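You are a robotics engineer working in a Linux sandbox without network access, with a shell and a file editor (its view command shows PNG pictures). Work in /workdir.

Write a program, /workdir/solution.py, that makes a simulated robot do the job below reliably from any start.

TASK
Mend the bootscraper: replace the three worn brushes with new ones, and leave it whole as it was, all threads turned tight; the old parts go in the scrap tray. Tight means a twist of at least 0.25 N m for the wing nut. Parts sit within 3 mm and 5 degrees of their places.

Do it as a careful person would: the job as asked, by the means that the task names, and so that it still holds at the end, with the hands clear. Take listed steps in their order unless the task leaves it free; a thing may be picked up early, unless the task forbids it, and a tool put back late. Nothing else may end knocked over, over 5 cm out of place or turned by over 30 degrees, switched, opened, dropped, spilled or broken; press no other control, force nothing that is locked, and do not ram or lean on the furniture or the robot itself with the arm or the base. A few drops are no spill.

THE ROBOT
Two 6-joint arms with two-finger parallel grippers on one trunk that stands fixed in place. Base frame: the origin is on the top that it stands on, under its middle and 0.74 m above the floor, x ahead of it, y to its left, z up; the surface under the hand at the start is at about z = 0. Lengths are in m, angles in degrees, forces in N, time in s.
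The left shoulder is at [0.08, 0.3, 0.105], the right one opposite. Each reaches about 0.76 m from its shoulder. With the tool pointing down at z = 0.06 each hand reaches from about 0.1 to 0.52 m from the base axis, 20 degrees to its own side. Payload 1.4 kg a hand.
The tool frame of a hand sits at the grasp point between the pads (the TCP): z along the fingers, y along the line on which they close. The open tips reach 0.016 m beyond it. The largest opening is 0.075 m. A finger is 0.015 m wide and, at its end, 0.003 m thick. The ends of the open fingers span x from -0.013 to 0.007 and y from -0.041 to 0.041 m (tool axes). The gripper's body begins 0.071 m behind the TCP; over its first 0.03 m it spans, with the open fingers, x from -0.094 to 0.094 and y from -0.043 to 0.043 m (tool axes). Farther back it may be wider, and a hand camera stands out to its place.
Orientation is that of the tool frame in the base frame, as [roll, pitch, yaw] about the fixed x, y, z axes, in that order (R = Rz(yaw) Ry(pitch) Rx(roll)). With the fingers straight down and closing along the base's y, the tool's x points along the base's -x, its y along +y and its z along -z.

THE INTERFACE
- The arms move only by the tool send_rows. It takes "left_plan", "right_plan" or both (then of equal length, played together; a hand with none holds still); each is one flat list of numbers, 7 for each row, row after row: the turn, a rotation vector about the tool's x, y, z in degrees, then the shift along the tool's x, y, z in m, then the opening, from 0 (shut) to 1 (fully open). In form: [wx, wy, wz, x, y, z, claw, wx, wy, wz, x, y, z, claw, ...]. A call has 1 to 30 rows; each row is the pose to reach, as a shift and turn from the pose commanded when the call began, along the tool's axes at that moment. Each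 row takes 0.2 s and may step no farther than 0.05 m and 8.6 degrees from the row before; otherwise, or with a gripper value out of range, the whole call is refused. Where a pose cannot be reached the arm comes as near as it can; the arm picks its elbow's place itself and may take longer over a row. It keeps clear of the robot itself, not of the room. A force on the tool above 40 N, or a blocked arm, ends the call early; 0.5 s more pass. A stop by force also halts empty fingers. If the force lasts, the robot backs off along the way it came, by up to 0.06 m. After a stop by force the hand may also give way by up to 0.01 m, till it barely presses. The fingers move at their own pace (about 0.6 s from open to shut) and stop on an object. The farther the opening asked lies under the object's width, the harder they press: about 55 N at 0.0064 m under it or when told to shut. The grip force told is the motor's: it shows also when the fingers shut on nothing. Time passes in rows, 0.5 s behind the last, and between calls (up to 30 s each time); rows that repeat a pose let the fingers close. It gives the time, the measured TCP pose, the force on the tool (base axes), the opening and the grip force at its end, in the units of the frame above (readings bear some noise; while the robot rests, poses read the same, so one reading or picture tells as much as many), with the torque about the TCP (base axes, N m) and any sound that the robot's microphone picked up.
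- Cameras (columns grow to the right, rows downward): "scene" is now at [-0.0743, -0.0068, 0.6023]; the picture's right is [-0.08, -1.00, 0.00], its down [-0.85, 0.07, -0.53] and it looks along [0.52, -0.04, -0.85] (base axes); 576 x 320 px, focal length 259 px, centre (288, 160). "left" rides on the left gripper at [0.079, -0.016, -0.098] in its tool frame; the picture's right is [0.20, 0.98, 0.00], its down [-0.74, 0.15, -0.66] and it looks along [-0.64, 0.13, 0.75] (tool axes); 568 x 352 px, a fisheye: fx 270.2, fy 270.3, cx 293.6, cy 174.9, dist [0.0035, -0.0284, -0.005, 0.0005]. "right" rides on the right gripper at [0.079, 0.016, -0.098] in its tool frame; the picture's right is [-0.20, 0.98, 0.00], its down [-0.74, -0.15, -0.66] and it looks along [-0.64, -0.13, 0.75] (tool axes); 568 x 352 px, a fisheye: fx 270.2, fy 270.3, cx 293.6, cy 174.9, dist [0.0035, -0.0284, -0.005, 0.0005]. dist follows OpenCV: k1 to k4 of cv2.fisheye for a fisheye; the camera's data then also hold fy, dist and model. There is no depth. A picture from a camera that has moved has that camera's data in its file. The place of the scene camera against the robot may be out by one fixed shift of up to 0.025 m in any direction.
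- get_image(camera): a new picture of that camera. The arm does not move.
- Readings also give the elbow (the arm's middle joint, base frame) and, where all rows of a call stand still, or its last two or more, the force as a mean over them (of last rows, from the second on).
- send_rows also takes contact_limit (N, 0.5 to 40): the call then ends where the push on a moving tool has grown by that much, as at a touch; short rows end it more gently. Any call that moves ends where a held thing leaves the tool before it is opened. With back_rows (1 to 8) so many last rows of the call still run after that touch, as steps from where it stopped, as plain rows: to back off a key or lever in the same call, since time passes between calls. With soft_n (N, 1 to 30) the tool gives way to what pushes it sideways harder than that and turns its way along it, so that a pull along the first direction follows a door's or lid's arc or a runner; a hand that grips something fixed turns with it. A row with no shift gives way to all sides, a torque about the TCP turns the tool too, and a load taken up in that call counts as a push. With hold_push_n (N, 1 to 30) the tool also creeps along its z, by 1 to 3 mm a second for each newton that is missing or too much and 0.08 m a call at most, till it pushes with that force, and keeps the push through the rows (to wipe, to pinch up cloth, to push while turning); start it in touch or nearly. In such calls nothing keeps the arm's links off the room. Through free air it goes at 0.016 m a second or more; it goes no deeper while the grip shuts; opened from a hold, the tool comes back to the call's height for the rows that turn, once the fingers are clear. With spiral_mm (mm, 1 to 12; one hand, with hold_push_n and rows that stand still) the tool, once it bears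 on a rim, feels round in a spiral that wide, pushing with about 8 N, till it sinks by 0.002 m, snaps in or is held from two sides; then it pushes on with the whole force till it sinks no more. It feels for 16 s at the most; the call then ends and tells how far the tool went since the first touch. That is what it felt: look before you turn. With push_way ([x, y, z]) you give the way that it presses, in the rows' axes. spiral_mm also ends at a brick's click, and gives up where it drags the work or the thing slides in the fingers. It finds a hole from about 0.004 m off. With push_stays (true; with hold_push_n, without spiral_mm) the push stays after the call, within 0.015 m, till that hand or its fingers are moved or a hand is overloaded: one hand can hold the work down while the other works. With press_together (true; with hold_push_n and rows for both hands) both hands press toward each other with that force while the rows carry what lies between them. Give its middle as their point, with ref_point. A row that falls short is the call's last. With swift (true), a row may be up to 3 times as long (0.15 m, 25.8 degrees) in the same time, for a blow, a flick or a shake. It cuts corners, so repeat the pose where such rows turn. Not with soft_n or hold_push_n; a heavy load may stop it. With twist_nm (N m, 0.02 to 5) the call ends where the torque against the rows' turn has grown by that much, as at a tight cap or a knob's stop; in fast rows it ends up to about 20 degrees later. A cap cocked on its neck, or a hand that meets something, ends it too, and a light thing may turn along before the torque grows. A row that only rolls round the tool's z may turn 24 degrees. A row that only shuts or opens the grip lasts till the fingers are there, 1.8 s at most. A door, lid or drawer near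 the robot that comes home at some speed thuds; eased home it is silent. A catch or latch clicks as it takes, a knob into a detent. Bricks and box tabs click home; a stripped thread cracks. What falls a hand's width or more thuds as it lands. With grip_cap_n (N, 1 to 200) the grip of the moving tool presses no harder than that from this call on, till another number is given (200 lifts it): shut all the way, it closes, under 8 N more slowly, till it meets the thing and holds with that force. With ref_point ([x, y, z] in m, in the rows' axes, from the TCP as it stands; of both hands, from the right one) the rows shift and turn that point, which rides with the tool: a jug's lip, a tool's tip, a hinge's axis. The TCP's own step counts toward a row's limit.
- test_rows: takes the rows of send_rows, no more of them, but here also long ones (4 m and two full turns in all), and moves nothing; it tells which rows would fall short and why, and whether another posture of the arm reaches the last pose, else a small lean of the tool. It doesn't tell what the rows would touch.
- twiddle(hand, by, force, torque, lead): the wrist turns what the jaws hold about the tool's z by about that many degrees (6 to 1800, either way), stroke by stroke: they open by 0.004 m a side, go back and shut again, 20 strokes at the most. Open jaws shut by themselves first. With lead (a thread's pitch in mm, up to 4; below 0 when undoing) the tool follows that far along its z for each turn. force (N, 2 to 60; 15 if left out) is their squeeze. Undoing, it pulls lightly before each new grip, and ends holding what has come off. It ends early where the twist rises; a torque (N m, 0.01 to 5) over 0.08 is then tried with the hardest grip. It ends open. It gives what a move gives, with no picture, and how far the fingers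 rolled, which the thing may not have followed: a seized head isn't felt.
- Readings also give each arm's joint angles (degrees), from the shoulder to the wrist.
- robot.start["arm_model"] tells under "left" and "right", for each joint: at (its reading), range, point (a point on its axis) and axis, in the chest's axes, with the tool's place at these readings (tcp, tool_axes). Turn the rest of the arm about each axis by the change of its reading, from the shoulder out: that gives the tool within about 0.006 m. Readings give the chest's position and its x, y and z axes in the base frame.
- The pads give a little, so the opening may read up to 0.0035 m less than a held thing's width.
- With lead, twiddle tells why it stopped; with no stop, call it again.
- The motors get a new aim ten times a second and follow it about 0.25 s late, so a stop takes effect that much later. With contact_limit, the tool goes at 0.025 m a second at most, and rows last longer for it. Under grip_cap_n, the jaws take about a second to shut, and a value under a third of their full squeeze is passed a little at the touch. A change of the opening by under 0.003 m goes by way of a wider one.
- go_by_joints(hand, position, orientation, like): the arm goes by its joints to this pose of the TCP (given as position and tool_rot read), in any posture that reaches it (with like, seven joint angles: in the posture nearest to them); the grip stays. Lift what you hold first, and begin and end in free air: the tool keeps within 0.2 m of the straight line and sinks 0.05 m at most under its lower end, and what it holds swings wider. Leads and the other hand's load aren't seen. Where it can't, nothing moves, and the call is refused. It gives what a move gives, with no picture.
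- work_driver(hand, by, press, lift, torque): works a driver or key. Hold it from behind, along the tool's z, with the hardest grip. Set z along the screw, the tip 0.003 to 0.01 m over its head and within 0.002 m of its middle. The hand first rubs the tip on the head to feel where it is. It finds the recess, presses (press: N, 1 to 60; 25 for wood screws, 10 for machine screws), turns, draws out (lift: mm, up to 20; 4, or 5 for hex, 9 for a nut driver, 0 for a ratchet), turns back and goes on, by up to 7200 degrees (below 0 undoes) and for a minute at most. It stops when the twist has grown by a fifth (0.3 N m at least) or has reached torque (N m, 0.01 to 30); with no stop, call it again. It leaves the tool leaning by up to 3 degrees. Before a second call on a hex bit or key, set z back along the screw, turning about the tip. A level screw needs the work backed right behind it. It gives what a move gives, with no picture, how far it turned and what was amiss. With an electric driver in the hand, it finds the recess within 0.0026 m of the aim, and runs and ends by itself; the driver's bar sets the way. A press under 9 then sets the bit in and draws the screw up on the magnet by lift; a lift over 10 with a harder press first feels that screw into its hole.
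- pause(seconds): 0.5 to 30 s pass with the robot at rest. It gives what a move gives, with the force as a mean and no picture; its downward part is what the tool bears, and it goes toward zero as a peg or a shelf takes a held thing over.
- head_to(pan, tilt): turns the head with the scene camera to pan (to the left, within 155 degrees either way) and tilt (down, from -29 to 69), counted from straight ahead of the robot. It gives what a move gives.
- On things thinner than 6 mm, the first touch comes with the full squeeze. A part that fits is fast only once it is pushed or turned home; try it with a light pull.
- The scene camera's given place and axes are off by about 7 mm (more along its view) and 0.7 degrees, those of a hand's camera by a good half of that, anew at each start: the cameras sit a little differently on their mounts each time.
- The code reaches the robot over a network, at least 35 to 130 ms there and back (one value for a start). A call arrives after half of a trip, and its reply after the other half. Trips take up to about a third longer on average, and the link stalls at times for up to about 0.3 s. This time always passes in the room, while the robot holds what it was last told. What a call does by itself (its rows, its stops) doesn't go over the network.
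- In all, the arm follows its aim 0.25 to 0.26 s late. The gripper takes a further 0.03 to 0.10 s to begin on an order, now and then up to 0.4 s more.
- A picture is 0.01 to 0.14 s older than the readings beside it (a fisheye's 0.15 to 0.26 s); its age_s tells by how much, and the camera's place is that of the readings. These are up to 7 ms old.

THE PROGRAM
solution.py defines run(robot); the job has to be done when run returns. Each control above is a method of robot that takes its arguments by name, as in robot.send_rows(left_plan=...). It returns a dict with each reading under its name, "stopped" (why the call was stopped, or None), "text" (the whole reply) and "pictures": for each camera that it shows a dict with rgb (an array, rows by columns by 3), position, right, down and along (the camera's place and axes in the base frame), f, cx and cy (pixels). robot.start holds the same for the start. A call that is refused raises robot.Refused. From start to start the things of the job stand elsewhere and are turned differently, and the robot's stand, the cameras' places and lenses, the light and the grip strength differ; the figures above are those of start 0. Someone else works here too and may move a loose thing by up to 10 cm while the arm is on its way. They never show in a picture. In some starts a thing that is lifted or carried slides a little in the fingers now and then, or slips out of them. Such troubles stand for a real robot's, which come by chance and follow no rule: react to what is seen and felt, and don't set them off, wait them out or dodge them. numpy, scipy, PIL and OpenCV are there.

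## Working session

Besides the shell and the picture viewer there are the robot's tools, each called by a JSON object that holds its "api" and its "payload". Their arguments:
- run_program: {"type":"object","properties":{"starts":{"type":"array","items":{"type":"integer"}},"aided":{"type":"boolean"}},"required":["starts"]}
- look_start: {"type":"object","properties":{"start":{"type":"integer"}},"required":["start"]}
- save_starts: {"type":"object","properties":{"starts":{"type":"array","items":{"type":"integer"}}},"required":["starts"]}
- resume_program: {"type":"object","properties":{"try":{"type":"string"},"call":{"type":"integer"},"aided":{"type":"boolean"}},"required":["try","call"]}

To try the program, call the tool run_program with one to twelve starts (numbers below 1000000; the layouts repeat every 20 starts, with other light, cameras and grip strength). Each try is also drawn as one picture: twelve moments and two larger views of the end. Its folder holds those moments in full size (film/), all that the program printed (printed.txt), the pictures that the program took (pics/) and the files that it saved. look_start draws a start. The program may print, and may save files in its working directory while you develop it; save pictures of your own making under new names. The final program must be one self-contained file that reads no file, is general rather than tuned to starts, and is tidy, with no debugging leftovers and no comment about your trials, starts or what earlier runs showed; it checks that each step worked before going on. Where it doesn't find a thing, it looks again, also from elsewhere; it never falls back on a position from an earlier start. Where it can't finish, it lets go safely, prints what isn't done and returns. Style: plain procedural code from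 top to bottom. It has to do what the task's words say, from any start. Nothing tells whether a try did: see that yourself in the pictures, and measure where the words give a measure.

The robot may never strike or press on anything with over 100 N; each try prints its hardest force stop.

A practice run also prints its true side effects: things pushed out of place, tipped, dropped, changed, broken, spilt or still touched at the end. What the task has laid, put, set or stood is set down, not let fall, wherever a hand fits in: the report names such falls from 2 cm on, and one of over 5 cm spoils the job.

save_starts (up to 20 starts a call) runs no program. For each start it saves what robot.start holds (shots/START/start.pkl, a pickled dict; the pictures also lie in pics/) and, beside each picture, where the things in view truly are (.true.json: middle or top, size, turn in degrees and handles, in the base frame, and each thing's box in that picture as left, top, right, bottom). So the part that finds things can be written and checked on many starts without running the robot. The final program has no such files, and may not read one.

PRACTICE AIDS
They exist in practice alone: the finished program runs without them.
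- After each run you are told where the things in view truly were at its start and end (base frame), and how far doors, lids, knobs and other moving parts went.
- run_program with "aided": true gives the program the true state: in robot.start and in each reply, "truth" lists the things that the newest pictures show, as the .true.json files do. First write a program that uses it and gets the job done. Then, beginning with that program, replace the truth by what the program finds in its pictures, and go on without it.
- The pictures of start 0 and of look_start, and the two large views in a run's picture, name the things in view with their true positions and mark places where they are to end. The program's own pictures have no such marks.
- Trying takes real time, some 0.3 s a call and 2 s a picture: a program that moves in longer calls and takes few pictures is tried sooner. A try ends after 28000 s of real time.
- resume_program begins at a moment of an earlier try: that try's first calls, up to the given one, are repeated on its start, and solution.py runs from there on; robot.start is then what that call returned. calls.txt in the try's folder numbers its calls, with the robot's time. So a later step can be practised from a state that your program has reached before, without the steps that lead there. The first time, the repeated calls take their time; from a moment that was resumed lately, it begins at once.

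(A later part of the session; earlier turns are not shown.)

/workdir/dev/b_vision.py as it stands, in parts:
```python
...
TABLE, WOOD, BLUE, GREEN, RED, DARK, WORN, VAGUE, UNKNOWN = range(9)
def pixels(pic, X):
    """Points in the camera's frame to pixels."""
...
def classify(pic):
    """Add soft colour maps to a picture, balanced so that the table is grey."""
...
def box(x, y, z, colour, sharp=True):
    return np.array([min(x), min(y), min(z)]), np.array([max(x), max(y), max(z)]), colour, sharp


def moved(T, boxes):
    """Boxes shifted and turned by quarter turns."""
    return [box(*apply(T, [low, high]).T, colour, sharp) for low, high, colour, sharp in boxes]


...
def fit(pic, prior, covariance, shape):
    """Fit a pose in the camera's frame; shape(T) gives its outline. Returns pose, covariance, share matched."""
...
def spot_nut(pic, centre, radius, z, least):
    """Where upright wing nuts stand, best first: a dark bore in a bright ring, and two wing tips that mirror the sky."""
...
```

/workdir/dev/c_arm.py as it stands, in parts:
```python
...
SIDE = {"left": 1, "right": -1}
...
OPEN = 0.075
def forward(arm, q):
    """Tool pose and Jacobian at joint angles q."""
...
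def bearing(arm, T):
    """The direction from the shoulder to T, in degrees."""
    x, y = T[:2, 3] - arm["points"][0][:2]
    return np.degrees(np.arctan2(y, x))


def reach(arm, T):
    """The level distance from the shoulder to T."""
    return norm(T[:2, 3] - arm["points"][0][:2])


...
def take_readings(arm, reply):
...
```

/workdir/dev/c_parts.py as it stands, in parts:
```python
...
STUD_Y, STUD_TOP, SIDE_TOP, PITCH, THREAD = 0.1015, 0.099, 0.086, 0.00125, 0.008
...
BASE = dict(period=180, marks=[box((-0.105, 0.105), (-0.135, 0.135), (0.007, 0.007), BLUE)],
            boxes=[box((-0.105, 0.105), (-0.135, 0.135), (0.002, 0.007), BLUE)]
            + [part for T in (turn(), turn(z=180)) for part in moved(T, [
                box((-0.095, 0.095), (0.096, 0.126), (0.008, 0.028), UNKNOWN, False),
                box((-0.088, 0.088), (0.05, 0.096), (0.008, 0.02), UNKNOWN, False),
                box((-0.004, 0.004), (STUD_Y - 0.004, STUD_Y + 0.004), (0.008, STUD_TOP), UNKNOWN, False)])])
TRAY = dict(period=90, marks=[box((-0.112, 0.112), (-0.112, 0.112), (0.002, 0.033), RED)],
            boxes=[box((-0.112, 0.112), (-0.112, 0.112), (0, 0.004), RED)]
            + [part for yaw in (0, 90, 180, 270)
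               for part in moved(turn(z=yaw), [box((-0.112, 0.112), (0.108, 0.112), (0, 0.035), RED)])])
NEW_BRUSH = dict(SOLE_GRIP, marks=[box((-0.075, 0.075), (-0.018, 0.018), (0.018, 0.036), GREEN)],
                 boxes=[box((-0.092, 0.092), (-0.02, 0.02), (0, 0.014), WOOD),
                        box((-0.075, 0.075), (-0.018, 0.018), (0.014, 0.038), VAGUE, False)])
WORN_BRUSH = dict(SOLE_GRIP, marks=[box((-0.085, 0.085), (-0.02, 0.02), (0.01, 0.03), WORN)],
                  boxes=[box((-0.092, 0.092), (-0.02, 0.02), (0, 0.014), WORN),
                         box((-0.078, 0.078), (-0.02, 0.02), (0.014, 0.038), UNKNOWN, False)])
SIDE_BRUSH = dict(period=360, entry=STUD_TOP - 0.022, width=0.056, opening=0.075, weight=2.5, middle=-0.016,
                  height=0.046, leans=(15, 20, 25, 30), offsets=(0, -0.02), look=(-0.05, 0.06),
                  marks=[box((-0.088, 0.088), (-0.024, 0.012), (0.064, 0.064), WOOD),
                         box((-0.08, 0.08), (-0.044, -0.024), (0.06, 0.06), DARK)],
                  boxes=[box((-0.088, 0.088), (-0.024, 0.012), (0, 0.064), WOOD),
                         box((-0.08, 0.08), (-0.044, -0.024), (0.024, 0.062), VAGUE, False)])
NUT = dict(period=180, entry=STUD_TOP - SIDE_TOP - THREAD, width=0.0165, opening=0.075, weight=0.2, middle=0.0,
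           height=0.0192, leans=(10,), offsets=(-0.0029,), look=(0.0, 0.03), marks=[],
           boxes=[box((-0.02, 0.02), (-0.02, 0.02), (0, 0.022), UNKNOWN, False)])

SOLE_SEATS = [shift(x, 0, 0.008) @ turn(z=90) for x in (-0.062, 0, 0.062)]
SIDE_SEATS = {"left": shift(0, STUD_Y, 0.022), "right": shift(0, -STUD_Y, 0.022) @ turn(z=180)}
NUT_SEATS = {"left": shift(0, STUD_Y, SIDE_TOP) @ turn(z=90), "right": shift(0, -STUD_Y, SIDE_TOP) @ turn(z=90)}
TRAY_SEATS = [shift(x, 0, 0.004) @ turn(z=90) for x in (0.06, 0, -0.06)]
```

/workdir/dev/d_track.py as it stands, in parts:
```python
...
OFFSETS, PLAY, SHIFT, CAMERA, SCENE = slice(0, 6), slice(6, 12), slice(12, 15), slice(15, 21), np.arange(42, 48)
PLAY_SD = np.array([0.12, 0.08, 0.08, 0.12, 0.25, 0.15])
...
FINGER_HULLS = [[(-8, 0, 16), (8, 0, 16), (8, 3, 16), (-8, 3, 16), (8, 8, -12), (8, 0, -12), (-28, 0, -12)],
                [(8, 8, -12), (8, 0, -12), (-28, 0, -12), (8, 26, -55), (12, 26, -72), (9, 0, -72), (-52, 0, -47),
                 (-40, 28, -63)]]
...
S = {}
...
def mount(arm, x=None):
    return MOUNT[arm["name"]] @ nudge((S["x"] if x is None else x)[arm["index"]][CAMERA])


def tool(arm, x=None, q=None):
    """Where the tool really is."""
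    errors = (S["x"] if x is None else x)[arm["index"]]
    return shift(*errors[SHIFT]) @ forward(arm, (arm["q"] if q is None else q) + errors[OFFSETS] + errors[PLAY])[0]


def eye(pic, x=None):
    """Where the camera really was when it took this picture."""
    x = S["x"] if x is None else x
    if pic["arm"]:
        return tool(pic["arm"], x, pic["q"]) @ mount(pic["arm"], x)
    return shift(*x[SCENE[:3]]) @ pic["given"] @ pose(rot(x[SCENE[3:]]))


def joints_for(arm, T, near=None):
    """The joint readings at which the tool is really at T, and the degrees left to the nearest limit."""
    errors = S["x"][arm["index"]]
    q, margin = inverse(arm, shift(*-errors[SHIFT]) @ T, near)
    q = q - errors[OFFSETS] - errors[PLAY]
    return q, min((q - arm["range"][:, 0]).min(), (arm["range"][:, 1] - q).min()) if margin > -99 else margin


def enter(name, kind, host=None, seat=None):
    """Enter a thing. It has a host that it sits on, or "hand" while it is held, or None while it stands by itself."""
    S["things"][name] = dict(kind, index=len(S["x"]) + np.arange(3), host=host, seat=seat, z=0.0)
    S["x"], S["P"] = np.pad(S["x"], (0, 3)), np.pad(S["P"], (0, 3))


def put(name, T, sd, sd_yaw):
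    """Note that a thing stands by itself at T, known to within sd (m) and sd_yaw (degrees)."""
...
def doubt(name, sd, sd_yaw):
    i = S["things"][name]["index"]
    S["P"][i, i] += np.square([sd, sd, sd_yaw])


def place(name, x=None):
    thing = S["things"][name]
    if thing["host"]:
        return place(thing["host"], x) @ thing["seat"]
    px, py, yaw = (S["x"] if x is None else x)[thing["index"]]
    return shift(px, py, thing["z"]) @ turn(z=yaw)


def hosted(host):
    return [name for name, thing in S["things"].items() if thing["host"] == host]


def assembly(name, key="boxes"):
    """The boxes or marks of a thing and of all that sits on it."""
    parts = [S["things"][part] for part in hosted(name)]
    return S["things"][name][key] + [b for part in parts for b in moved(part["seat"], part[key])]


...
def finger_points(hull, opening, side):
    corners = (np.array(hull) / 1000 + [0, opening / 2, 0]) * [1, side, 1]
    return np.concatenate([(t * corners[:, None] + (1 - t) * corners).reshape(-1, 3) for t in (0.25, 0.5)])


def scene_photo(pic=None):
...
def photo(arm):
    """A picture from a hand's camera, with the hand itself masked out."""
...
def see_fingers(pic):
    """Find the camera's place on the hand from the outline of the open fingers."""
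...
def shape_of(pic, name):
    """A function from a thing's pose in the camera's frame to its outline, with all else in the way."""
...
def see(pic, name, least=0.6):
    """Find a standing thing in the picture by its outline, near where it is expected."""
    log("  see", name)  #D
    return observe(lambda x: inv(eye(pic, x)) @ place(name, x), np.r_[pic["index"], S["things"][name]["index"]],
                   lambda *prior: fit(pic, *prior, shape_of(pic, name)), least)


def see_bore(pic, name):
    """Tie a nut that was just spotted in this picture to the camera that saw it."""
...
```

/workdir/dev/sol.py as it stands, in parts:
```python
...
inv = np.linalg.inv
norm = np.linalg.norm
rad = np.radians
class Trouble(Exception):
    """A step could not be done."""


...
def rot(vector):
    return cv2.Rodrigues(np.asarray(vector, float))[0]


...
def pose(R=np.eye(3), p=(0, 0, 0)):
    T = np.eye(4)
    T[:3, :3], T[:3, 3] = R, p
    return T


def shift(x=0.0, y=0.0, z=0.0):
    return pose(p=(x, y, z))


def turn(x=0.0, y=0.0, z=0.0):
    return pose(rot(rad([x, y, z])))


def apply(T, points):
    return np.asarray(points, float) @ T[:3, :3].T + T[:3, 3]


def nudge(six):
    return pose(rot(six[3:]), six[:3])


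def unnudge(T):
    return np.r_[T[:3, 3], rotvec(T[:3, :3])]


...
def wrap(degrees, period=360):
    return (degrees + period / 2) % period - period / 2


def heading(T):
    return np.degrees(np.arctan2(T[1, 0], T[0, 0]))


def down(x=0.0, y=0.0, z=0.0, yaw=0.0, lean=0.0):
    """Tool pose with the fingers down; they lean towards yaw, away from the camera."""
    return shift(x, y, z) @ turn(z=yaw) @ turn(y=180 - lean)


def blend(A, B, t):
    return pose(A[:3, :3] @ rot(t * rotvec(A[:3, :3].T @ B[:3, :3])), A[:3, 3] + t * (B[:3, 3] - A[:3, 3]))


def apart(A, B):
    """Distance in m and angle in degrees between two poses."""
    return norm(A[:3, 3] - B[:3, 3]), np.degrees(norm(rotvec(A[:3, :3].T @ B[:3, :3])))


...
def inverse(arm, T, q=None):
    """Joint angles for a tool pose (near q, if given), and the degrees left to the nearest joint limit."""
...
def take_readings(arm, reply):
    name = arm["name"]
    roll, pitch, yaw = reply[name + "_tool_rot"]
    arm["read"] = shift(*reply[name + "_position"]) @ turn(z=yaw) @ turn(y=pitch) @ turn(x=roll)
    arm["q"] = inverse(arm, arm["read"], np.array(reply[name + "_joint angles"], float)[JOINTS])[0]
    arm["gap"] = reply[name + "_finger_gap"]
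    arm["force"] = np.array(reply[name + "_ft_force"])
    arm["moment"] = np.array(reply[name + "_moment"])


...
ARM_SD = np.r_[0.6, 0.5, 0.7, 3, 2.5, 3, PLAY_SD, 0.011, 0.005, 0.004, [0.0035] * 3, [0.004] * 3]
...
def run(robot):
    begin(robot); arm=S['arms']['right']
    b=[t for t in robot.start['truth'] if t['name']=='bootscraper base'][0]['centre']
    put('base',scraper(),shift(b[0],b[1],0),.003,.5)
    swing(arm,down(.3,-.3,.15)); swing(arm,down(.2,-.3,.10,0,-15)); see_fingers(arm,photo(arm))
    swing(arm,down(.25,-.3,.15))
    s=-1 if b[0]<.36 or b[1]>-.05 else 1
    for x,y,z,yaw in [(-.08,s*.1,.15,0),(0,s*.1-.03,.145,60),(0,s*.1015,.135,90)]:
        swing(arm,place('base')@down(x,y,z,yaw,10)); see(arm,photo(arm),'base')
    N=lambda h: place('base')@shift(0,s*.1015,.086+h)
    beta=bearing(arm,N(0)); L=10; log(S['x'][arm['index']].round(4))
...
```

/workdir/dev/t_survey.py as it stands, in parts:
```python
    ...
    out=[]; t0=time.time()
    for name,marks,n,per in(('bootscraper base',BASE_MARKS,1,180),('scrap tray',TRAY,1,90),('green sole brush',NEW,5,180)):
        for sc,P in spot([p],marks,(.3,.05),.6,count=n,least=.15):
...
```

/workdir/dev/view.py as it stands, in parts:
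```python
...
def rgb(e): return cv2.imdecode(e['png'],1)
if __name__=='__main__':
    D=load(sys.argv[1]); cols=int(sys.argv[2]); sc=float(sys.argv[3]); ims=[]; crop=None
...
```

```bash
cd /workdir/dev; python3 - <<'E'
s=open('b_vision.py').read()
s=s.replace('''    """Boxes shifted and turned by quarter turns."""
    return [box(*apply(T, [low, high]).T, colour, sharp) for low, high, colour, sharp in boxes]''','''    """Upright boxes around these, once shifted and turned."""
    return [box(*apply(T, cloud([b], 9)).T, b[2], b[3]) for b in boxes]


def cloud(boxes, spacing=0.014):
    """Points all through these boxes."""
    grids = [np.meshgrid(*(np.linspace(a, b, int((b - a) / spacing) + 2) for a, b in zip(*box[:2]))) for box in boxes]
    return np.concatenate([np.stack(grid, -1).reshape(-1, 3) for grid in grids])''')
open('b_vision.py','w').write(s)
s=open('c_parts.py').read()
s=s.replace("box((-0.02, 0.02), (-0.02, 0.02), (0, 0.022)","box((-0.02, 0.02), (-0.012, 0.012), (0, 0.022)")
open('c_parts.py','w').write(s)
s=open('d_track.py').read()
s=s.replace('''    """Enter a thing. It has a host that it sits on, or "hand" while it is held, or None while it stands by itself."""
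    S["things"][name] = dict(kind, index''','''    """Enter a thing. Its host is the thing that it sits on, or the hand that holds it, or None; seat is its pose there."""
    S["things"][name] = dict(kind, name=name, index''')
s=s.replace('''    if thing["host"]:
        return place(''','''    if thing["host"] in SIDE:
        return tool(S["arms"][thing["host"]], x) @ thing["seat"]
    if thing["host"]:
        return place(''')
open('d_track.py','w').write(s)
E
cat > e_move.py <<'E'


# ---------------------------------------------------------------- moving

FRICTION = np.array([0.25, 0.49, 0.48, 0.39, 0.37, 0.3])     # degrees by which each joint trails its aim
STIFFNESS = rad([80, 80, 80, 10, 10, 10])                    # N m per degree
BODY = cloud([box((-0.094, 0.094), (-0.043, 0.043), (-0.11, -0.071), DARK)])
ROBOT = [box((-0.1, 0.04), (-0.04, 0.04), (0, 0.7), DARK)] + [
    part for y in (-0.3, 0.3) for part in (box((0.02, 0.1), (y - 0.105, y + 0.105), (0, 0.02), DARK),
                                           box((0, 0.115), (y - 0.055, y + 0.055), (0, 0.16), DARK))]


def update(reply):
    """Take in a reply. The play of a joint that has moved is unknown again."""
    for arm in S["arms"].values():
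        before = arm["q"]
        take_readings(arm, reply)
        kept = np.exp(-np.abs(arm["q"] - before) / 2)
        i = arm["index"][PLAY]
        S["x"][i] *= kept
        S["P"][i, :] *= kept[:, None]
        S["P"][:, i] *= kept
        S["P"][i, i] += (1 - kept ** 2) * PLAY_SD ** 2
    return reply


def holds(arm, thing):
    return -0.005 < arm["gap"] - thing["width"] < 0.003 and arm["squeeze"] > 5


def send(arm, aims, opening=None, **options):
    """Send joint aims as rows. Returns why the arm was stopped, or None."""
    arm.update(opening=arm["opening"] if opening is None else opening, home=False)
    rows, last, scale = [], arm["aim"], 3 if options.get("swift") else 1
    for aim in aims:
        distance, degrees = apart(forward(arm, last)[0], forward(arm, aim)[0])
        rows += list(np.linspace(last, aim, int(max(distance / 0.047, degrees / 8.3) / scale) + 2)[1:])
        last = aim
    for first in range(0, len(rows), 30):
        back, plan = inv(arm["sent"]), []
        for aim in rows[first:first + 30]:
            arm["aim"], arm["sent"] = aim, forward(arm, aim)[0]
            six = unnudge(back @ arm["sent"])
            plan += [*np.degrees(six[3:]), *six[:3], np.clip(arm["opening"] / OPEN, 0, 1)]
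        reply = update(S["robot"].send_rows(**{arm["name"] + "_plan": [float(v) for v in plan]}, **options))
        note_move(arm, reply, options)  #D
        stopped = reply["stopped"] or next((key for key in reply if "out of reach" in key), None)
        if stopped:
            arm["aim"], arm["sent"] = arm["q"], arm["read"]
        if arm["load"] and not holds(arm, arm["load"]):
            thing, arm["load"] = arm["load"], None
            put(thing["name"], shift(*place(thing["name"])[:2, 3]) @ turn(z=heading(place(thing["name"]))), 0.03, 30)
            raise Trouble("the %s slipped out of the fingers" % thing["name"])
        if stopped:
            return stopped
    return None


def strain(arm, q, press=0.0):
    """How far the joints must be aimed past q to bear the load and to press down with this force."""
    T, J = forward(arm, q)
    lift = np.array([0, 0, arm["load"]["weight"] if arm["load"] else 0])
    lever = T[:3, :3] @ arm["load"]["seat"][:3, 3] if arm["load"] else np.zeros(3)
    return J.T @ np.r_[lift - [0, 0, press], np.cross(lever, lift)] / STIFFNESS


def follow_joints(arm, path, opening=None, press=0.0, **options):
    """Follow joint readings, one a row, aiming ahead of friction and load."""
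    q, aims = arm["q"], []
    lead = arm["aim"] - q - strain(arm, q)
    for goal in path:
        lead = np.clip(lead + 8 * (goal - q), -FRICTION, FRICTION)
        aims.append(np.clip(goal + lead + strain(arm, goal, press), *(arm["range"] + [0.2, -0.2]).T))
        q = goal
    return send(arm, aims, opening, **options)


def leaned(arm, T, margin=2.0, near=None):
    """The joint readings for T, with the tool leaned away from the shoulder as far as it takes to be reached."""
    out, angle = rad(bearing(arm, T)), 0.0
    while angle < 55:
        tilt = rot(rad(angle) * np.array([np.sin(out), -np.cos(out), 0]))
        q, left = joints_for(arm, pose(tilt @ T[:3, :3], T[:3, 3]), near)
        if left >= margin:
            return q
        angle += np.clip((margin - left) / 1.5, 0.1, 5)
    raise Trouble("the %s hand cannot reach %s" % (arm["name"], T[:3, 3].round(2)))


def follow(arm, poses, opening=None, **options):
    """Follow true tool poses, one a row."""
    path = [arm["q"]]
    for T in poses:
        path.append(leaned(arm, T, 0.8, path[-1]))
    return follow_joints(arm, path[1:], opening, **options)


def go(arm, T, opening=None, step=0.02, **options):
    """Go straight to T."""
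    start = tool(arm)
    distance, degrees = apart(start, T)
    count = int(max(distance / step, degrees / 6)) + 1
    return follow(arm, [blend(start, T, (k + 1) / count) for k in range(count)], opening, **options)


def grip(arm, opening):
    return send(arm, [arm["aim"]], opening)


def hand_points(opening):
    """Points all over the hand but for the very ends of the fingers."""
    fingers = np.concatenate([finger_points(hull, opening, side) for hull in FINGER_HULLS for side in (-1, 1)])
    return np.r_[BODY, np.unique(fingers[fingers[:, 2] < 0.01].round(4), axis=0)]


def clearance(poses, points):
    """For each pose, how near these points come to the things and to the robot's own stand."""
    points = np.array([apply(T, points) for T in poses], np.float32)
    room = np.full(len(poses), 0.1)
    for T, boxes in [(np.eye(4), ROBOT)] + [(place(name), assembly(name)) for name in hosted(None)]:
        x, y, z = np.moveaxis(apply(inv(T), points), -1, 0)
        for low, high, _, _ in boxes:
            gaps = [np.abs(v - (a + b) / 2) - (b - a) / 2 for v, a, b in zip((x, y, z), low, high)]
            room = np.minimum(room, np.maximum(np.maximum(gaps[0], gaps[1]), gaps[2]).min(1))
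    return room


def joint_path(arm, stops):
    path = []
    for a, b in zip(stops, stops[1:]):
        distance, degrees = apart(forward(arm, a)[0], forward(arm, b)[0])
        path += list(np.linspace(a, b, int(max(distance / 0.038, degrees / 7.2) + 0.9) + 1)[1:])
    return path or stops[-1:]


def travel(arm, T, opening=None):
    """Go to T through free air: up, in towards the shoulder, round, out and down, no higher than it takes."""
    ends, goal = (tool(arm), T), leaned(arm, T)
    points = hand_points(arm["gap"] if opening is None else max(opening, arm["gap"]))
    if arm["load"]:
        points = np.r_[points, apply(arm["load"]["seat"], cloud(arm["load"]["boxes"]))]
    swings = abs(wrap(bearing(arm, ends[0]) - bearing(arm, T))) > 12
    best = (-9, [goal])
    for height in np.arange(min(ends[0][2, 3], T[2, 3]), 0.25, 0.02):
        up = [shift(z=max(height - end[2, 3], 0)) @ end for end in ends]
        near = [shift(*(min(0.33 / reach(arm, end), 1) - 1) * (end[:2, 3] - arm["points"][0][:2])) @ end for end in up]
        path = joint_path(arm, [arm["q"], *(leaned(arm, P) for P in [up[0], *near * swings, up[1]]), goal])
        poses = [tool(arm, q=q) for q in [arm["q"], *path]]
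        poses += [blend(A, B, 0.5) for A, B in zip(poses, poses[1:])]
        room = np.minimum(clearance(poses, points), [apply(P, points)[:, 2].min() for P in poses])
        way = np.array([[apart(P, poses[k])[0] for k in (0, len(path))] for P in poses])
        spare = (room - np.minimum(0.018, (room[[0, len(path)]] - 0.003 + 0.25 * way).min(1))).min()
        best = max(best, (spare, path), key=lambda choice: choice[0])
        if spare > 0:
            break
    log(" travel height %.2f spare %.1f rows %d" % (height, 1000 * best[0], len(best[1])))  #D
    if follow_joints(arm, best[1], opening) or apart(tool(arm), T)[0] > 0.015:
        raise Trouble("the %s arm was held up on its way" % arm["name"])


def go_home(arm):
    if not arm["home"]:
        travel(arm, down(0.2, 0.44 * arm["side"], 0.15, 45 * arm["side"]))
        arm["home"] = True


def make_way(arm):
    go_home(S["arms"]["left" if arm["name"] == "right" else "right"])
E
cat > f_find.py <<'E'


# ---------------------------------------------------------------- finding things

def spots(pics, kind, centre, radius, z=0.0, marks=None):
    """Poses at which the pictures show a thing of this kind, best first."""
    if not kind["marks"]:
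        found = [hit for pic in pics if pic["arm"] for hit in spot_nut(pic, centre, min(radius, 0.15), z, 0.35)]
    else:
        found = spot(pics, marks or kind["marks"], kind["period"], centre, radius, z, 0.3)
    log("  spots", [("%.2f" % score, (1000 * T[:3, 3]).round(), round(heading(T))) for score, T in found[:5]])  #D
    return [T for _, T in found]


def views(centre):
    """Ever more pictures of the table around a point: from the head, then from the hands."""
    for arm in S["arms"].values():
        go_home(arm)
    yield scene_photo()
    for arm in sorted(S["arms"].values(), key=lambda arm: reach(arm, shift(*centre))):
        out = bearing(arm, shift(*centre))
        for yaw in np.clip([out, out - 35, out + 35], -100, 100):
            distance = np.clip(reach(arm, shift(*centre)) - 0.04, 0.2, 0.36)
            travel(arm, shift(*arm["points"][0][:2]) @ turn(z=yaw) @ down(distance, 0, 0.15))
            yield photo(arm)
        go_home(arm)


def respot(pic, name, radius):
    """Search a picture for a standing thing within this radius of where it was."""
    thing, was = S["things"][name], place(name)
    twins = [place(other) for other in hosted(None) if other != name and S["things"][other]["boxes"] is thing["boxes"]]
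    for T in spots([pic], thing, was[:2, 3], radius, thing["z"], assembly(name, "marks")):
        if all(apart(T, twin)[0] > apart(T, was)[0] for twin in twins):
            before = S["x"].copy(), S["P"].copy()
            put(name, T @ turn(z=wrap(heading(was) - heading(T)) - wrap(heading(was) - heading(T), thing["period"])), 0.008, 4)
            if see(pic, name, 0.55 if pic["arm"] else 0.35) if thing["marks"] else see_bore(pic, name):
                return True
            S["x"], S["P"] = before
    return False


def find(arm, name):
    """Find a standing thing from where the hand is. If it isn't near its place, search for it and raise Trouble."""
    pic, was = photo(arm), place(name)
    if not ((name == "base" and see(pic, name)) or respot(pic, name, 0.05)):
        if not (respot(pic, name, 0.2) or any(respot(other, name, 0.25) for other in views(was[:2, 3]))):
            raise Missing("the %s is nowhere to be seen" % name)
        raise Trouble("the %s was not at its place" % name)
    distance, degrees = apart(was, place(name))
    if distance > 0.02 or degrees > (12 if S["things"][name]["marks"] else 25):
        raise Trouble("the %s was not at its place" % name)
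    return pic


def survey():
    """Gauge the hand cameras, and find the bootscraper, the tray and the new brushes."""
    pics = [scene_photo(S["robot"].start["pictures"]["scene"])]
    for arm in S["arms"].values():
        go(arm, shift(z=0.05) @ tool(arm), step=0.03)
        for x in 0.2, 0.24, 0.17:
            follow_joints(arm, joint_path(arm, [arm["q"], leaned(arm, down(0.22, 0.3 * arm["side"], 0.16))]))
            go(arm, down(x, 0.3 * arm["side"], 0.11, 0, -15), step=0.03)
            if see_fingers(photo(arm)):
                break
        go_home(arm)
    update(S["robot"].head_to(pan=5, tilt=56))
    sides = [mark for seat in SIDE_SEATS.values() for mark in moved(seat, SIDE_BRUSH["marks"][:1])]
    wanted = [(["base"], BASE, BASE["marks"] + sides), (["tray"], TRAY, None),
              (["new brush %d" % k for k in (1, 2, 3)], NEW_BRUSH, None)]
    for pic in views((0.35, 0.3)):
        pics.append(pic)
        for names, kind, marks in wanted:
            found = [] if names[0] in S["things"] else spots(pics, kind, (0.33, 0.05), 0.6, 0, marks)
            for name, T in zip(names, found if len(found) >= len(names) else []):
                enter(name, kind)
                put(name, T, 0.03, 4)
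        if all(names[0] in S["things"] for names, _, _ in wanted):
            break
    else:
        raise Missing("the bootscraper, the tray or a new brush is nowhere to be seen")
    for k, seat in enumerate(SOLE_SEATS):
        enter("worn brush %d" % (k + 1), WORN_BRUSH, "base", seat)
    for side in SIDE:
        enter(side + " side brush", SIDE_BRUSH, "base", SIDE_SEATS[side])
        enter(side + " wing nut", NUT, "base", NUT_SEATS[side])
    for name in hosted(None):
        respot(pics[1], name, 0.02)
E
cat > g_handle.py <<'E'


# ---------------------------------------------------------------- picking up and setting down

def frame(host):
    return place(host) if host else np.eye(4)


def ways_round(thing, seat):
    return [seat @ turn(z=yaw) for yaw in range(0, 360, thing["period"])]


def fits(arm, thing, T, host):
    """Whether the open hand has room at T, and can draw the thing straight out of its seat from there."""
    rises = (0, thing["entry"] + 0.008) if host == "base" else (0,)
    return (all(joints_for(arm, shift(z=rise) @ T)[1] > 2 for rise in rises)
            and clearance([T], hand_points(thing["opening"]))[0] > 0.004)


def choose_grip(name, host, seats):
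    """A hand, its pose on the thing and its sideways tilt; if there is one, such that it also reaches a seat."""
    thing, T, choices = S["things"][name], place(name), []
    ends = [T] + [frame(host) @ seat for seat in seats[:1]]
    arms = sorted(S["arms"].values(), key=lambda arm: max(reach(arm, end) for end in ends))
    grips = [shift(y=thing["middle"]) @ turn(z=yaw) @ down(x, 0, thing["height"], 0, lean)
             for lean in thing["leans"] for x in thing["offsets"] for yaw in (0, 180)]
    for tilt in (0,) if thing["host"] else (0, 5, -5, 10, -10):
        for G, arm in ((G, arm) for G in grips for arm in arms if reach(arm, T) < 0.7):
            if fits(arm, thing, T @ tilted(G, tilt), thing["host"]):
                choices.append((arm, G, tilt))
                if not seats or any(fits(arm, thing, frame(host) @ seat @ G, host) for seat in seats):
                    return choices[-1]
        if choices:
            return choices[0]
    raise Missing("no hand can take hold of the %s" % name)


def tilted(G, tilt):
    return shift(z=0.0004 * abs(tilt)) @ G @ turn(x=tilt)


def take_hold(arm, name, G):
    """Note that the hand holds this thing. The pads square it up; the rest is as it was measured."""
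    thing = S["things"][name]
    off = unnudge(inv(place(name) @ G) @ tool(arm)) * [1, 0, 1, 0, 1, 0]
    thing.update(host=arm["name"], seat=inv(G @ nudge(off)))
    arm["load"] = thing


def pick_up(arm, name, G, tilt):
    thing = S["things"][name]
    host, (back, up), grasp = thing["host"], thing["look"], tilted(G, tilt)
    make_way(arm)
    view = place(name) @ shift(0 if host else back * np.sign(-G[0, 0]), 0, up) @ grasp
    while clearance([view], hand_points(thing["opening"]))[0] < 0.012:
        view = shift(z=0.01) @ view
    travel(arm, view, thing["opening"])
    find(arm, host or name)
    go(arm, shift(z=min(up, 0.045)) @ place(name) @ grasp)
    go(arm, place(name) @ grasp, step=0.015)
    if apart(tool(arm), place(name) @ grasp)[0] > 0.005:
        raise Trouble("the fingers did not get down beside the %s" % name)
    grip(arm, 0)
    if not holds(arm, thing):
        raise Trouble("the fingers did not close on the %s" % name)
    take_hold(arm, name, G)
    note_truth(name)  #D
    lift(arm, thing["entry"] if host == "base" else 0)
    note_truth(name)  #D


def lift(arm, entry):
    above = shift(z=entry + 0.015) @ tool(arm)
    go(arm, above, step=0.012)
    if tool(arm)[2, 3] < above[2, 3] - 0.01:
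        raise Trouble("the %s does not come up" % arm["load"]["name"])


def free_spots(arm, relay):
    """Poses on the table with room for what the hand holds: off to the side, or where both hands get at it."""
    thing = arm["load"]
    spots = [shift(x, y) @ turn(z=yaw) for x in np.arange(0.08, 0.37, 0.02) for y in np.arange(-0.48, 0.49, 0.02)
             for yaw in (0, 45, 90, 135) if 0.17 < reach(arm, shift(x, y)) < 0.42]
    room = clearance(spots, cloud(thing["boxes"], 0.025))
    cost = -3 * np.minimum(room, 0.055)
    for k, T in enumerate(spots):
        cost[k] += (max(reach(either, T) for either in S["arms"].values()) if relay else
                    0.5 * abs(reach(arm, T) - 0.24) + max(0.2 - abs(T[1, 3]), 0))
    return [spots[k] @ turn(z=yaw) for k in np.argsort(cost) if room[k] > 0.025 for yaw in (0, 180)]


FEEL = [(0, 0)] + [(r * np.cos(a), r * np.sin(a)) for r, n in ((0.0015, 6), (0.003, 8)) for a in rad(np.arange(n) * 360 / n)]


def see_load(pic):
    """Measure where the held thing sits in the fingers."""
    arm = pic["arm"]
    thing, prior = arm["load"], inv(mount(arm)) @ arm["load"]["seat"]
    sd = np.r_[0.002, 0.0005, 0.002, 0.01, 0.04, 0.01]
    T, after, share = fit(pic, prior, np.diag(sd ** 2), shape_of(pic, thing["name"]))
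    change = unnudge(inv(prior) @ T)
    log("  load %.2f" % share, (1000 * change[:3]).round(1), np.degrees(change[3:]).round(1), "sd", (1000 * np.sqrt(np.diag(after))[:3]).round(1))  #D


def set_down(arm, host, seat):
    """Lower the held thing onto the table or into its seat, feeling for the way in, and let go."""
    thing = arm["load"]
    entry = thing["entry"] if host == "base" else 0.0
    travel(arm, shift(z=0.045 if host == "tray" else entry + 0.02) @ frame(host) @ seat @ inv(thing["seat"]))
    if host:
        pic = find(arm, host)
        if thing["marks"]:
            see_load(pic)
    goal = frame(host) @ seat @ inv(thing["seat"])
    for dx, dy in FEEL if entry else []:
        go(arm, shift(dx, dy, entry + 0.004) @ goal, step=0.008)
        note_truth(thing["name"])  #D
        go(arm, shift(dx, dy, entry - 0.005) @ goal, step=0.005, press=2)
        note_truth(thing["name"])  #D
        log("  sunk %.1f" % (1000 * (goal[2, 3] + entry - tool(arm)[2, 3])))  #D
        if tool(arm)[2, 3] < goal[2, 3] + entry - 0.003:
            break
        go(arm, shift(dx, dy, entry + 0.012) @ goal)
    go(arm, goal, step=0.01, press=4)
    note_truth(thing["name"])  #D
    log("  short %.1f" % (1000 * (tool(arm)[2, 3] - goal[2, 3])))  #D
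    if tool(arm)[2, 3] > goal[2, 3] + 0.004:
        lift(arm, entry)
        raise Trouble("the %s did not go down into its place" % thing["name"])
    let_go(arm)
    if host:
        thing.update(host=host, seat=seat)
    note_truth(thing["name"])  #D
    go(arm, shift(z=0.045) @ tool(arm))
    photo(arm)  #D


def let_go(arm):
    thing, arm["load"] = arm["load"], None
    T = place(thing["name"])
    put(thing["name"], shift(*T[:2, 3]) @ turn(z=heading(T)), 0.003, 3)
    go(arm, tool(arm))
    grip(arm, thing["opening"])


def bring(name, host=None, seats=()):
    """Carry a part to one of these seats, or to a free spot; by way of the table if no hand reaches both ends."""
    thing = S["things"][name]
    seats = [way for seat in seats for way in ways_round(thing, seat)]
    for _ in range(12):
        try:
            if thing["host"] not in SIDE:
                pick_up(*choose_grip_logged(name, host, seats))
            arm = S["arms"][thing["host"]]
            for seat in seats:
                if fits(arm, thing, frame(host) @ seat @ inv(thing["seat"]), host):
                    return set_down(arm, host, seat)
            spot = next((T for T in free_spots(arm, bool(seats)) if fits(arm, thing, T @ inv(thing["seat"]), None)), None)
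            if spot is None:
                raise Missing("there is no room on the table for the %s" % name)
            set_down(arm, None, spot)
            if not seats:
                return None
        except Trouble as trouble:
            recover(trouble)
    raise Missing("the %s could not be brought to its place" % name)


def choose_grip_logged(name, host, seats):
    arm, G, tilt = choose_grip(name, host, seats)
    log("GRIP", name, arm["name"], G[:3, 3].round(3), "lean %.0f" % np.degrees(np.arccos(-G[2, 2])), tilt)  #D
    return arm, name, G, tilt


def recover(trouble):
    """Free an empty hand that is down among the things."""
    print("Trying again:", trouble)
    log("TROUBLE", trouble)  #D
    for arm in S["arms"].values():
        if not arm["load"] and not arm["home"]:
            grip(arm, max(arm["gap"] + 0.01, 0.052))
            go(arm, shift(z=np.clip(0.1 - tool(arm)[2, 3], 0.025, 0.06)) @ tool(arm))
E
cat > h_job.py <<'E'


# ---------------------------------------------------------------- the wing nuts

NUT_GRIP = down(NUT["offsets"][0], 0, NUT["height"], 0, NUT["leans"][0])


def nut_at(side, height, yaw):
    """The pose of a nut this far up its stud, with its wings along yaw."""
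    return shift(*(place("base") @ NUT_SEATS[side])[:3, 3] + [0, 0, height]) @ turn(z=yaw)


def roll(arm, side, height, start, end, lead=0.0, step=16, opening=None, **options):
    """Turn the hand round the stud from one yaw to another, rising by lead for each turn."""
    yaws = np.linspace(start, end, int(abs(end - start) / step) + 2)[1:]
    return follow(arm, [nut_at(side, height + lead * (yaw - start) / 360, yaw) @ NUT_GRIP for yaw in yaws],
                  opening, swift=step > 8, **options)


def grip_nut(side, height):
    """Take a nut on its stud by the hub, with the nearer hand. Returns the arm and the yaw of the wings."""
    arm = min(S["arms"].values(), key=lambda arm: reach(arm, nut_at(side, 0, 0)))
    out = bearing(arm, nut_at(side, 0, 0))
    make_way(arm)
    for attempt in range(9):
        yaw = out + wrap(heading(place(side + " wing nut")) + 60 * attempt - out, 180)
        try:
            for aside in (-np.sign(yaw - out) * 70, 0) if attempt == 0 else (0,):
                travel(arm, nut_at(side, height + 0.03, yaw + aside) @ NUT_GRIP, OPEN)
                find(arm, "base")
            go(arm, nut_at(side, height, yaw) @ NUT_GRIP, step=0.01)
            grip(arm, 0)
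            if holds(arm, NUT):
                return arm, yaw
            raise Trouble("the fingers did not close on the hub of the %s wing nut" % side)
        except Trouble as trouble:
            recover(trouble)
    raise Missing("the %s wing nut cannot be gripped" % side)


def regrip(arm, side, height, start, end, look):
    """Open, turn back by half a turn and close on the hub again."""
    grip(arm, OPEN)
    roll(arm, side, height, start, end)
    if look:
        doubt("base", 0.001, 0.3)
        see(photo(arm), "base")
        go(arm, nut_at(side, height, end) @ NUT_GRIP)
    grip(arm, 0)
    return holds(arm, NUT)


def unscrew(side):
    """Undo a nut by half turns under a light pull, till it comes up in the fingers."""
    name, height = side + " wing nut", 0.0
    arm, yaw = grip_nut(side, height)
    out = bearing(arm, nut_at(side, 0, 0))
    for stroke in range(24):
        before = tool(arm)[2, 3]
        roll(arm, side, height, yaw, out + 90, PITCH, 16 if stroke else 8, press=-4 if stroke else 0)
        height = min(height + PITCH * (out + 90 - yaw) / 360, THREAD)
        S["things"][name]["seat"] = inv(place("base")) @ nut_at(side, height, out + 90)
        note_truth(name)  #D
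        log("  rose %.1f h %.1f" % (1000 * (tool(arm)[2, 3] - before), 1000 * height))  #D
        if tool(arm)[2, 3] > before + 0.0035:
            S["things"][name].update(host=arm["name"], seat=inv(NUT_GRIP))
            arm["load"] = S["things"][name]
            return lift(arm, NUT["entry"])
        yaw = out - 90
        if not regrip(arm, side, height, out + 90, yaw, stroke % 3 == 0):
            recover(Trouble("the fingers missed the hub of the " + name))
            arm, yaw = grip_nut(side, height)
    raise Missing("the %s does not come off" % name)


def tighten(side):
    """Run a nut down by half turns under a light push, till the twist stops the hand."""
    name, height = side + " wing nut", THREAD
    arm, yaw = grip_nut(side, height)
    out = bearing(arm, nut_at(side, 0, 0))
    for stroke in range(24):
        stopped = roll(arm, side, height, yaw, out - 90, PITCH, 16 if height > 1.2 * PITCH else 5, press=2, twist_nm=0.3)
        height = max(height + PITCH * (out - 90 - yaw) / 360, 0)
        S["things"][name]["seat"] = inv(place("base")) @ nut_at(side, height, heading(tool(arm) @ turn(y=180)))
        note_truth(name)  #D
        if stopped:
            after_tight(arm, side)  #D
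            grip(arm, OPEN)
            return go(arm, shift(z=0.03) @ tool(arm))
        yaw = out + 90
        if not regrip(arm, side, height, out - 90, yaw, stroke % 3 == 0):
            recover(Trouble("the fingers missed the hub of the " + name))
            arm, yaw = grip_nut(side, height)
    raise Missing("the %s does not get tight" % name)


# ---------------------------------------------------------------- the job

def run(robot):
    begin(robot)
    try:
        survey()
        for side in "right", "left":
            unscrew(side)
            bring(side + " wing nut")
            bring(side + " side brush")
        for k, seat in enumerate(TRAY_SEATS):
            bring("worn brush %d" % (k + 1), "tray", [seat])
        for seat in SOLE_SEATS[::-1]:
            loose = [name for name in hosted(None) if name.startswith("new brush")]
            bring(min(loose, key=lambda name: norm(place(name)[:2, 3])), "base", [seat])
        for side in "left", "right":
            bring(side + " side brush", "base", [SIDE_SEATS[side]])
            stud = place("base") @ NUT_SEATS[side]
            out = bearing(min(S["arms"].values(), key=lambda arm: reach(arm, stud)), stud)
            bring(side + " wing nut", "base", [inv(place("base")) @ nut_at(side, THREAD, out + 90)])
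            tighten(side)
    except (Trouble, Missing) as why:
        print("Not done:", why)
        log("NOT DONE", why)  #D
    for arm in S["arms"].values():
        go_home(arm)
E
python3 - <<'E'
s=open('/workdir/dev/a_geom.py').read()
s=s.replace('''    """A step could not be done."""
''','''    """A step went wrong and may be tried again."""


class Missing(Exception):
    """The job cannot go on."""
''')
open('/workdir/dev/a_geom.py','w').write(s)
E
cat > z_debug.py <<'E'

import pickle, sys, time, base64, zlib, copy, traceback
DBG = dict(lines=[], pics=[], moves=[], fits=[], checks=[], calls=0, step=0, depth=0)
np.set_printoptions(suppress=True, linewidth=200)
def log(*a):
    DBG["lines"].append(" ".join(str(x) for x in a))
def note_fit(pic, T, points, good):
    DBG["fits"].append((pic.get("n"), pixels(pic, apply(T, points)).astype(np.float32), good))
def state():
    return pickle.dumps({k: v for k, v in S.items() if k != "robot"})
def note_photo(pic):
    pic["n"] = len(DBG["pics"])
    raw = {k: v for k, v in pic.items() if k not in ("img", "maps", "hidden", "rgb", "arm")}
    DBG["pics"].append(dict(pic=raw, png=cv2.imencode(".png", pic["rgb"])[1], hidden=np.packbits(pic["hidden"]), arm=pic["arm"] and pic["arm"]["name"], S=zlib.compress(state()), truth=DBG.get("truth")))
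    log("PHOTO", pic["n"], pic["arm"]["name"] if pic["arm"] else "scene")
def note_move(arm, reply, options):
    DBG["moves"].append(dict(name=arm["name"], sent=arm["sent"], read=arm["read"], q=arm["q"], qs=arm["aim"], F=arm["force"], M=arm["moment"], opt=options, stop=reply["stopped"], truth=reply.get("truth"), tool=tool(arm), t=reply["time_s"], load=arm["load"] and arm["load"]["name"]))
    T = tool(arm)
    std = ("stopped", "text", "time_s", "chest", "head pan", "truth", "pictures", "left_", "right_", "left joints allow", "right joints allow")
    odd = {k: v for k, v in reply.items() if not k.startswith(std)}
    log("t%.0f" % reply["time_s"], "c%d" % DBG["calls"], arm["name"][0], (T[:3, 3] * 1000).round(1), "yaw %.1f" % heading(T @ turn(y=180)), "z", np.degrees(T[:2, 2]).round(1), "lag", (arm["q"] - arm["aim"]).round(1),
        "F", arm["force"], "Mz", arm["moment"][2], "gap %.1f" % (1000 * arm["gap"]), reply[arm["name"] + "_gripper_force"], options or "", (reply["stopped"] or "")[:200], odd or "")
def note_truth(name):
    if not DBG.get("truth"): return
    key = {"new": "green", "wor": "worn"}.get(name[:3], "wing" if "nut" in name else "black")
    T = place(name); c = apply(T, {"green": (0, 0, .019), "worn": (0, 0, .019), "wing": (0, 0, .011), "black": (0, -.016, .032)}[key])
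    ts = [t for t in DBG["truth"] if t["name"].startswith(key)]; b = [t for t in DBG["truth"] if t["name"].startswith("boots")]
    if not ts: return log("      TRUE none")
    t = min(ts, key=lambda t: norm(c - t["centre"]))
    log("      TRUE", name, (1000 * np.array(t["centre"])).round(), t["yaw"], t["tilt"], "est-true", (1000 * (c - t["centre"])).round(1), "%.1f" % wrap(heading(T) - t["yaw"], 180),
        *(["base", b[0]["centre"][:2], b[0]["yaw"], "est-true", (1000 * (place("base")[:2, 3] - b[0]["centre"][:2])).round(1)] if b else []))
class Counted:
    def __init__(self, robot): self._r = robot; self.start = robot.start; self.Refused = robot.Refused
    def __getattr__(self, key):
        def call(**kw):
            reply = getattr(self._r, key)(**kw); DBG["calls"] += 1
            DBG["truth"] = reply.get("truth") or DBG.get("truth"); DBG["reply"] = {k: v for k, v in reply.items() if k != "pictures"}
            return reply
        return call
def dump():
    open("log.txt", "w").write("\n".join(DBG["lines"]) + "\n")
    DBG["S"] = state()
    pickle.dump(DBG, open("log.pkl", "wb"))
def stepped(f):
    def g(*a, **k):
        if DBG["depth"]: return f(*a, **k)
        DBG["step"] += 1
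        if RESUME and DBG["step"] < RESUME[0]: return
        if DBG["step"] > globals().get("LAST_STEP", 99): raise KeyboardInterrupt
        DBG["checks"].append((DBG["step"], DBG["calls"], zlib.compress(state()), f.__name__))
        log("STEP", DBG["step"], "call", DBG["calls"], f.__name__, a[:2], "cpu %.0f" % time.process_time()); DBG["depth"] = 1
        try: return f(*a, **k)
        finally: DBG["depth"] = 0
    return g
RESUME = globals().get("RESUME")
for _n in STEPS if "STEPS" in globals() else ("survey", "unscrew", "bring", "tighten"): globals()[_n] = stepped(globals()[_n])
_begin = begin
def begin(robot):
    if RESUME:
        S.update(pickle.loads(zlib.decompress(base64.b64decode(RESUME[2]))), robot=robot); DBG["calls"] = RESUME[1]
    else: _begin(robot)
_run = run
def run(robot):
    DBG["truth"] = robot.start.get("truth")
    try:
        _run(Counted(robot))
    except KeyboardInterrupt: pass
    except Exception:
        log(traceback.format_exc()); raise
    finally:
        dump()
E
cat > build.sh <<'E'
#!/bin/bash
cd /workdir/dev; cat a_geom.py b_vision.py c_parts.py c_arm.py d_track.py e_move.py f_find.py g_handle.py h_job.py "$@" z_debug.py > ../solution.py; cp ../solution.py sol.py; python3 -c "import sol"
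E
cat > replay.py <<'E'
import sys,pickle,cv2,numpy as np,time,zlib
import sol
from sol import *
def load(run): return pickle.load(open(f'/workdir/runs/{run}/log.pkl','rb'))
def restore(D,i,state=True):
    e=D['pics'][i]; pic=classify(dict(e['pic'],rgb=cv2.imdecode(e['png'],1)))
    pic['hidden']=np.unpackbits(e['hidden'])[:pic['hidden'].size].reshape(pic['hidden'].shape)>0
    if state: S.update(pickle.loads(zlib.decompress(e['S'])))
    pic['arm']=S['arms'][e['arm']] if e['arm'] else None
    return pic
import json,glob
class R: pass
def shot(s):
    R.start=pickle.load(open(f'/workdir/shots/{s}/start.pkl','rb')); sol._begin(R); T={}
    for f in glob.glob(f'/workdir/shots/{s}/pics/*.true.json'):
        for t in json.load(open(f))['things']:
            if 'centre' in t: T[(t['name'],tuple(t['centre']))]=t
    return list(T.values())
np.set_printoptions(precision=3,linewidth=200,suppress=True)
E
echo 'def after_tight(arm, side): pass' > x_none.py; ./build.sh x_none.py; wc -l ../solution.py
```

```text
1292 ../solution.py
```

```bash
cd /workdir/dev; cat > mock.py <<'E'
"""Kinematic dry run of the planning on the saved layouts: mock.py seed start..."""
from replay import *
import sol
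from scipy.spatial.transform import Rotation as Rot
class Mock:
    class Refused(Exception): pass
    def __init__(s,start): s.start=start; s.t=0; s.q={}; s.cmd={}; s.gap={}; s.tw=0; s.leaf=9; s.room=(9,'')
    def reply(s,stopped=None,**k):
        r=dict(stopped=stopped,time_s=s.t,**k)
        for n,a in S['arms'].items():
            q=s.q.get(n,a['q']); T=forward(a,q)[0]; g=s.gap.get(n,.075)
            r.update({n+'_position':T[:3,3],n+'_tool_rot':Rot.from_matrix(T[:3,:3]).as_euler('xyz',degrees=True),n+'_joint angles':np.insert(q,2,0),n+'_finger_gap':g,n+'_gripper_force':50*(a['opening']==0),n+'_ft_force':[0,0,0],n+'_moment':[0,0,0]})
        return r
    def head_to(s,**k): s.t+=1; return s.reply()
    def send_rows(s,left_plan=None,right_plan=None,swift=False,**o):
        n='left' if left_plan else 'right'; a=S['arms'][n]; rows=np.array(left_plan or right_plan).reshape(-1,7); assert len(rows)<=30
        C=s.cmd.get(n,a['read']); q=s.q.get(n,a['q']); last=C; aim=q; k=3 if swift else 1
        for r in rows:
            T=C@nudge(np.r_[r[3:6],rad(r[:3])]); d,g=apart(last,T); assert d<=.05*k and g<=8.6*k,(d,g); last=T
            aim,m=inverse(a,T,aim); assert m>0,('limit',aim); tgt=aim-strain(a,aim); q=tgt-np.clip(tgt-q,-FRICTION,FRICTION); s.t+=.2
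            pts=hand_points(s.gap.get(n,.075))
            if a['load']: pts=np.r_[pts,apply(a['load']['seat'],cloud(a['load']['boxes']))]
            P=apply(tool(a,q=q),pts); L=s.L; x0=L['centre'][0]-L['size'][1]/2
            s.leaf=min(s.leaf,np.max([(x0+.73*P[:,2]-P[:,0])*.81,np.abs(P[:,1]-L['centre'][1])-.21,P[:,2]-.265],0).min())
        s.cmd[n]=last; s.q[n]=q; s.t+=.5; op=rows[-1,6]*.075
        if op==0:
            if a['load']: op=a['load']['width']
            else: op=min((t for t in S['things'].values() if 'width' in t),key=lambda t:norm(apply(place(t['name']),(0,t['middle'],t['height']))-tool(a,q=q)[:3,3]))['width']
        s.t+=abs(op-s.gap.get(n,.075))*6; s.gap[n]=op
        if 'twist_nm' in o:
            s.tw+=1
            if s.tw%3==0: s.cmd[n]=forward(a,q)[0]; return s.reply('twist')
        return s.reply()
def dry(st,seed,verbose=False):
    T=shot(st); m=Mock(R.start); m.L=[t for t in T if t['name']=='leaflet'][0]; rng=np.random.default_rng(seed*100+st)
    DBG.update(lines=[],moves=[],checks=[],step=0,calls=0,depth=0)
    def survey():
        for a in S['arms'].values():
            S['x'][a['index'][:6]]=np.clip(rng.normal(size=6),-2,2)*ARM_SD[:6]*(seed>0); go(a,shift(z=.05)@tool(a)); follow_joints(a,joint_path(a,[a['q'],leaned(a,down(.22,.3*a['side'],.16))])); go(a,down(.2,.3*a['side'],.11,0,-15)); go_home(a)
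        k=0
        for t in T:
            P=shift(*t['centre'][:2])@turn(z=t['yaw'])
            if t['name']=='bootscraper base': enter('base',BASE); put('base',P@turn(z=90),.001,1)
            if t['name']=='scrap tray': enter('tray',TRAY); put('tray',P@turn(z=90),.001,1)
            if t['name'].startswith('green'): k+=1; enter('new brush %d'%k,NEW_BRUSH); put('new brush %d'%k,P,.001,1)
        for k,seat in enumerate(SOLE_SEATS): enter('worn brush %d'%(k+1),WORN_BRUSH,'base',seat)
        for side in SIDE: enter(side+' side brush',SIDE_BRUSH,'base',SIDE_SEATS[side]); enter(side+' wing nut',NUT,'base',NUT_SEATS[side])
    sol.survey=survey; sol.photo=lambda a:None; sol.see=lambda *a:True; sol.find=lambda *a:None; sol.see_load=lambda *a:None; sol.dump=lambda:None
    t0=time.time(); sol.run(m); L=DBG['lines']
    sp=[float(l.split()[4]) for l in L if l.startswith(' travel')]
    print('start',st,'t %.0f cpu %.0f'%(m.t,time.time()-t0),'leaf %.0f'%(1000*m.leaf),'spare',sorted(sp)[:4],'|',' '.join(l.split()[1][0]+l.split()[2][0]+':'+l.split()[4][0]+l.split()[-2]+('/'+l.split()[-1] if l.split()[-1]!='0' else '') for l in L if l.startswith('GRIP')),[l for l in L if l.startswith(('TROUBLE','NOT'))][:3],flush=True)
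    open('/tmp/mock_%d.txt'%st,'w').write('\n'.join(L))
if __name__=='__main__':
    for st in sys.argv[2:]: dry(int(st),int(sys.argv[1]))
E
time python3 mock.py 0 0 2 3 2>&1 | cut -c1-400
```

```text
Traceback (most recent call last):
  File "/workdir/dev/mock.py", line 54, in <module>
    for st in sys.argv[2:]: dry(int(st),int(sys.argv[1]))
                            ~~~^^^^^^^^^^^^^^^^^^^^^^^^^^
  File "/workdir/dev/mock.py", line 49, in dry
    t0=time.time(); sol.run(m); L=DBG['lines']
                    ~~~~~~~^^^
  File "/workdir/dev/sol.py", line 1287, in run
    _run(Counted(robot))
    ~~~~^^^^^^^^^^^^^^^^
  File "/workdir/dev/sol.py", line 1200, in run
    survey()
    ~~~~~~^^
  File "/workdir/dev/mock.py", line 39, in survey
    S['x'][a['index'][:6]]=np.clip(rng.normal(size=6),-2,2)*ARM_SD[:6]*(seed>0); go(a,shift(z=.05)@tool(a)); follow_joints(a,joint_path(a,[a['q'],leaned(a,down(.22,.3*a['side'],.16))])); go(a,down(.2,.3*a['side'],.11,0,-15)); go_home(a)
                                                                                                                                                                                                                                  ~~~~~~~^^^
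  File "/workdir/dev/sol.py", line 823, in go_home
    travel(arm, down(0.2, 0.44 * arm["side"], 0.15, 45 * arm["side"]))
    ~~~~~~^^^^^^^^^^^^^^^^^^^^^^^^^^^^^^^^^^^^^^^^^^^^^^^^^^^^^^^^^^^^
  File "/workdir/dev/sol.py", line 807, in travel
    path = joint_path(arm, [arm["q"], *(leaned(arm, P) for P in [up[0], *near * swings, up[1]]), goal])
                                                                         ~~~~~^~~~~~~~
TypeError: can't multiply sequence by non-int of type 'numpy.bool'
real	0m0.724s
user	0m0.687s
sys	0m0.076s
```

```bash
cd /workdir/dev; sed -i 's/\[up\[0\], \*near \* swings, up\[1\]\]/[up[0], *(near if swings else []), up[1]]/' e_move.py; ./build.sh x_none.py; time python3 mock.py 0 0 2 3 2>&1 | cut -c1-400; wc -l *.py | tail -40 | head -14
```

```text
Not done: no hand can take hold of the worn brush 2
start 0 t 135 cpu 4 leaf 56 spare [-5.3, 0.2, 0.3, 0.5] | rs:r15 ls:r15 wb:r0 ['NOT DONE no hand can take hold of the worn brush 2']
Not done: no hand can take hold of the worn brush 2
start 2 t 128 cpu 4 leaf 49 spare [-5.3, -1.4, 0.4, 0.4] | rs:r15 ls:l15 wb:r0 ['NOT DONE no hand can take hold of the worn brush 2']
Not done: there is no room on the table for the worn brush 1
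start 3 t 114 cpu 3 leaf 76 spare [0.7, 0.9, 1.4, 1.6] | rs:l15 ls:l15 wb:l0 ['NOT DONE there is no room on the table for the worn brush 1']
    79 a_geom.py
   282 b_vision.py
    67 c_arm.py
    40 c_parts.py
   192 d_track.py
    23 dims.py
   168 e_move.py
    88 f_find.py
   182 g_handle.py
   122 h_job.py
    42 kin.py
    54 mock.py
    16 mont.py
    19 replay.py
real	0m11.493s
user	0m11.553s
sys	0m0.132s
```

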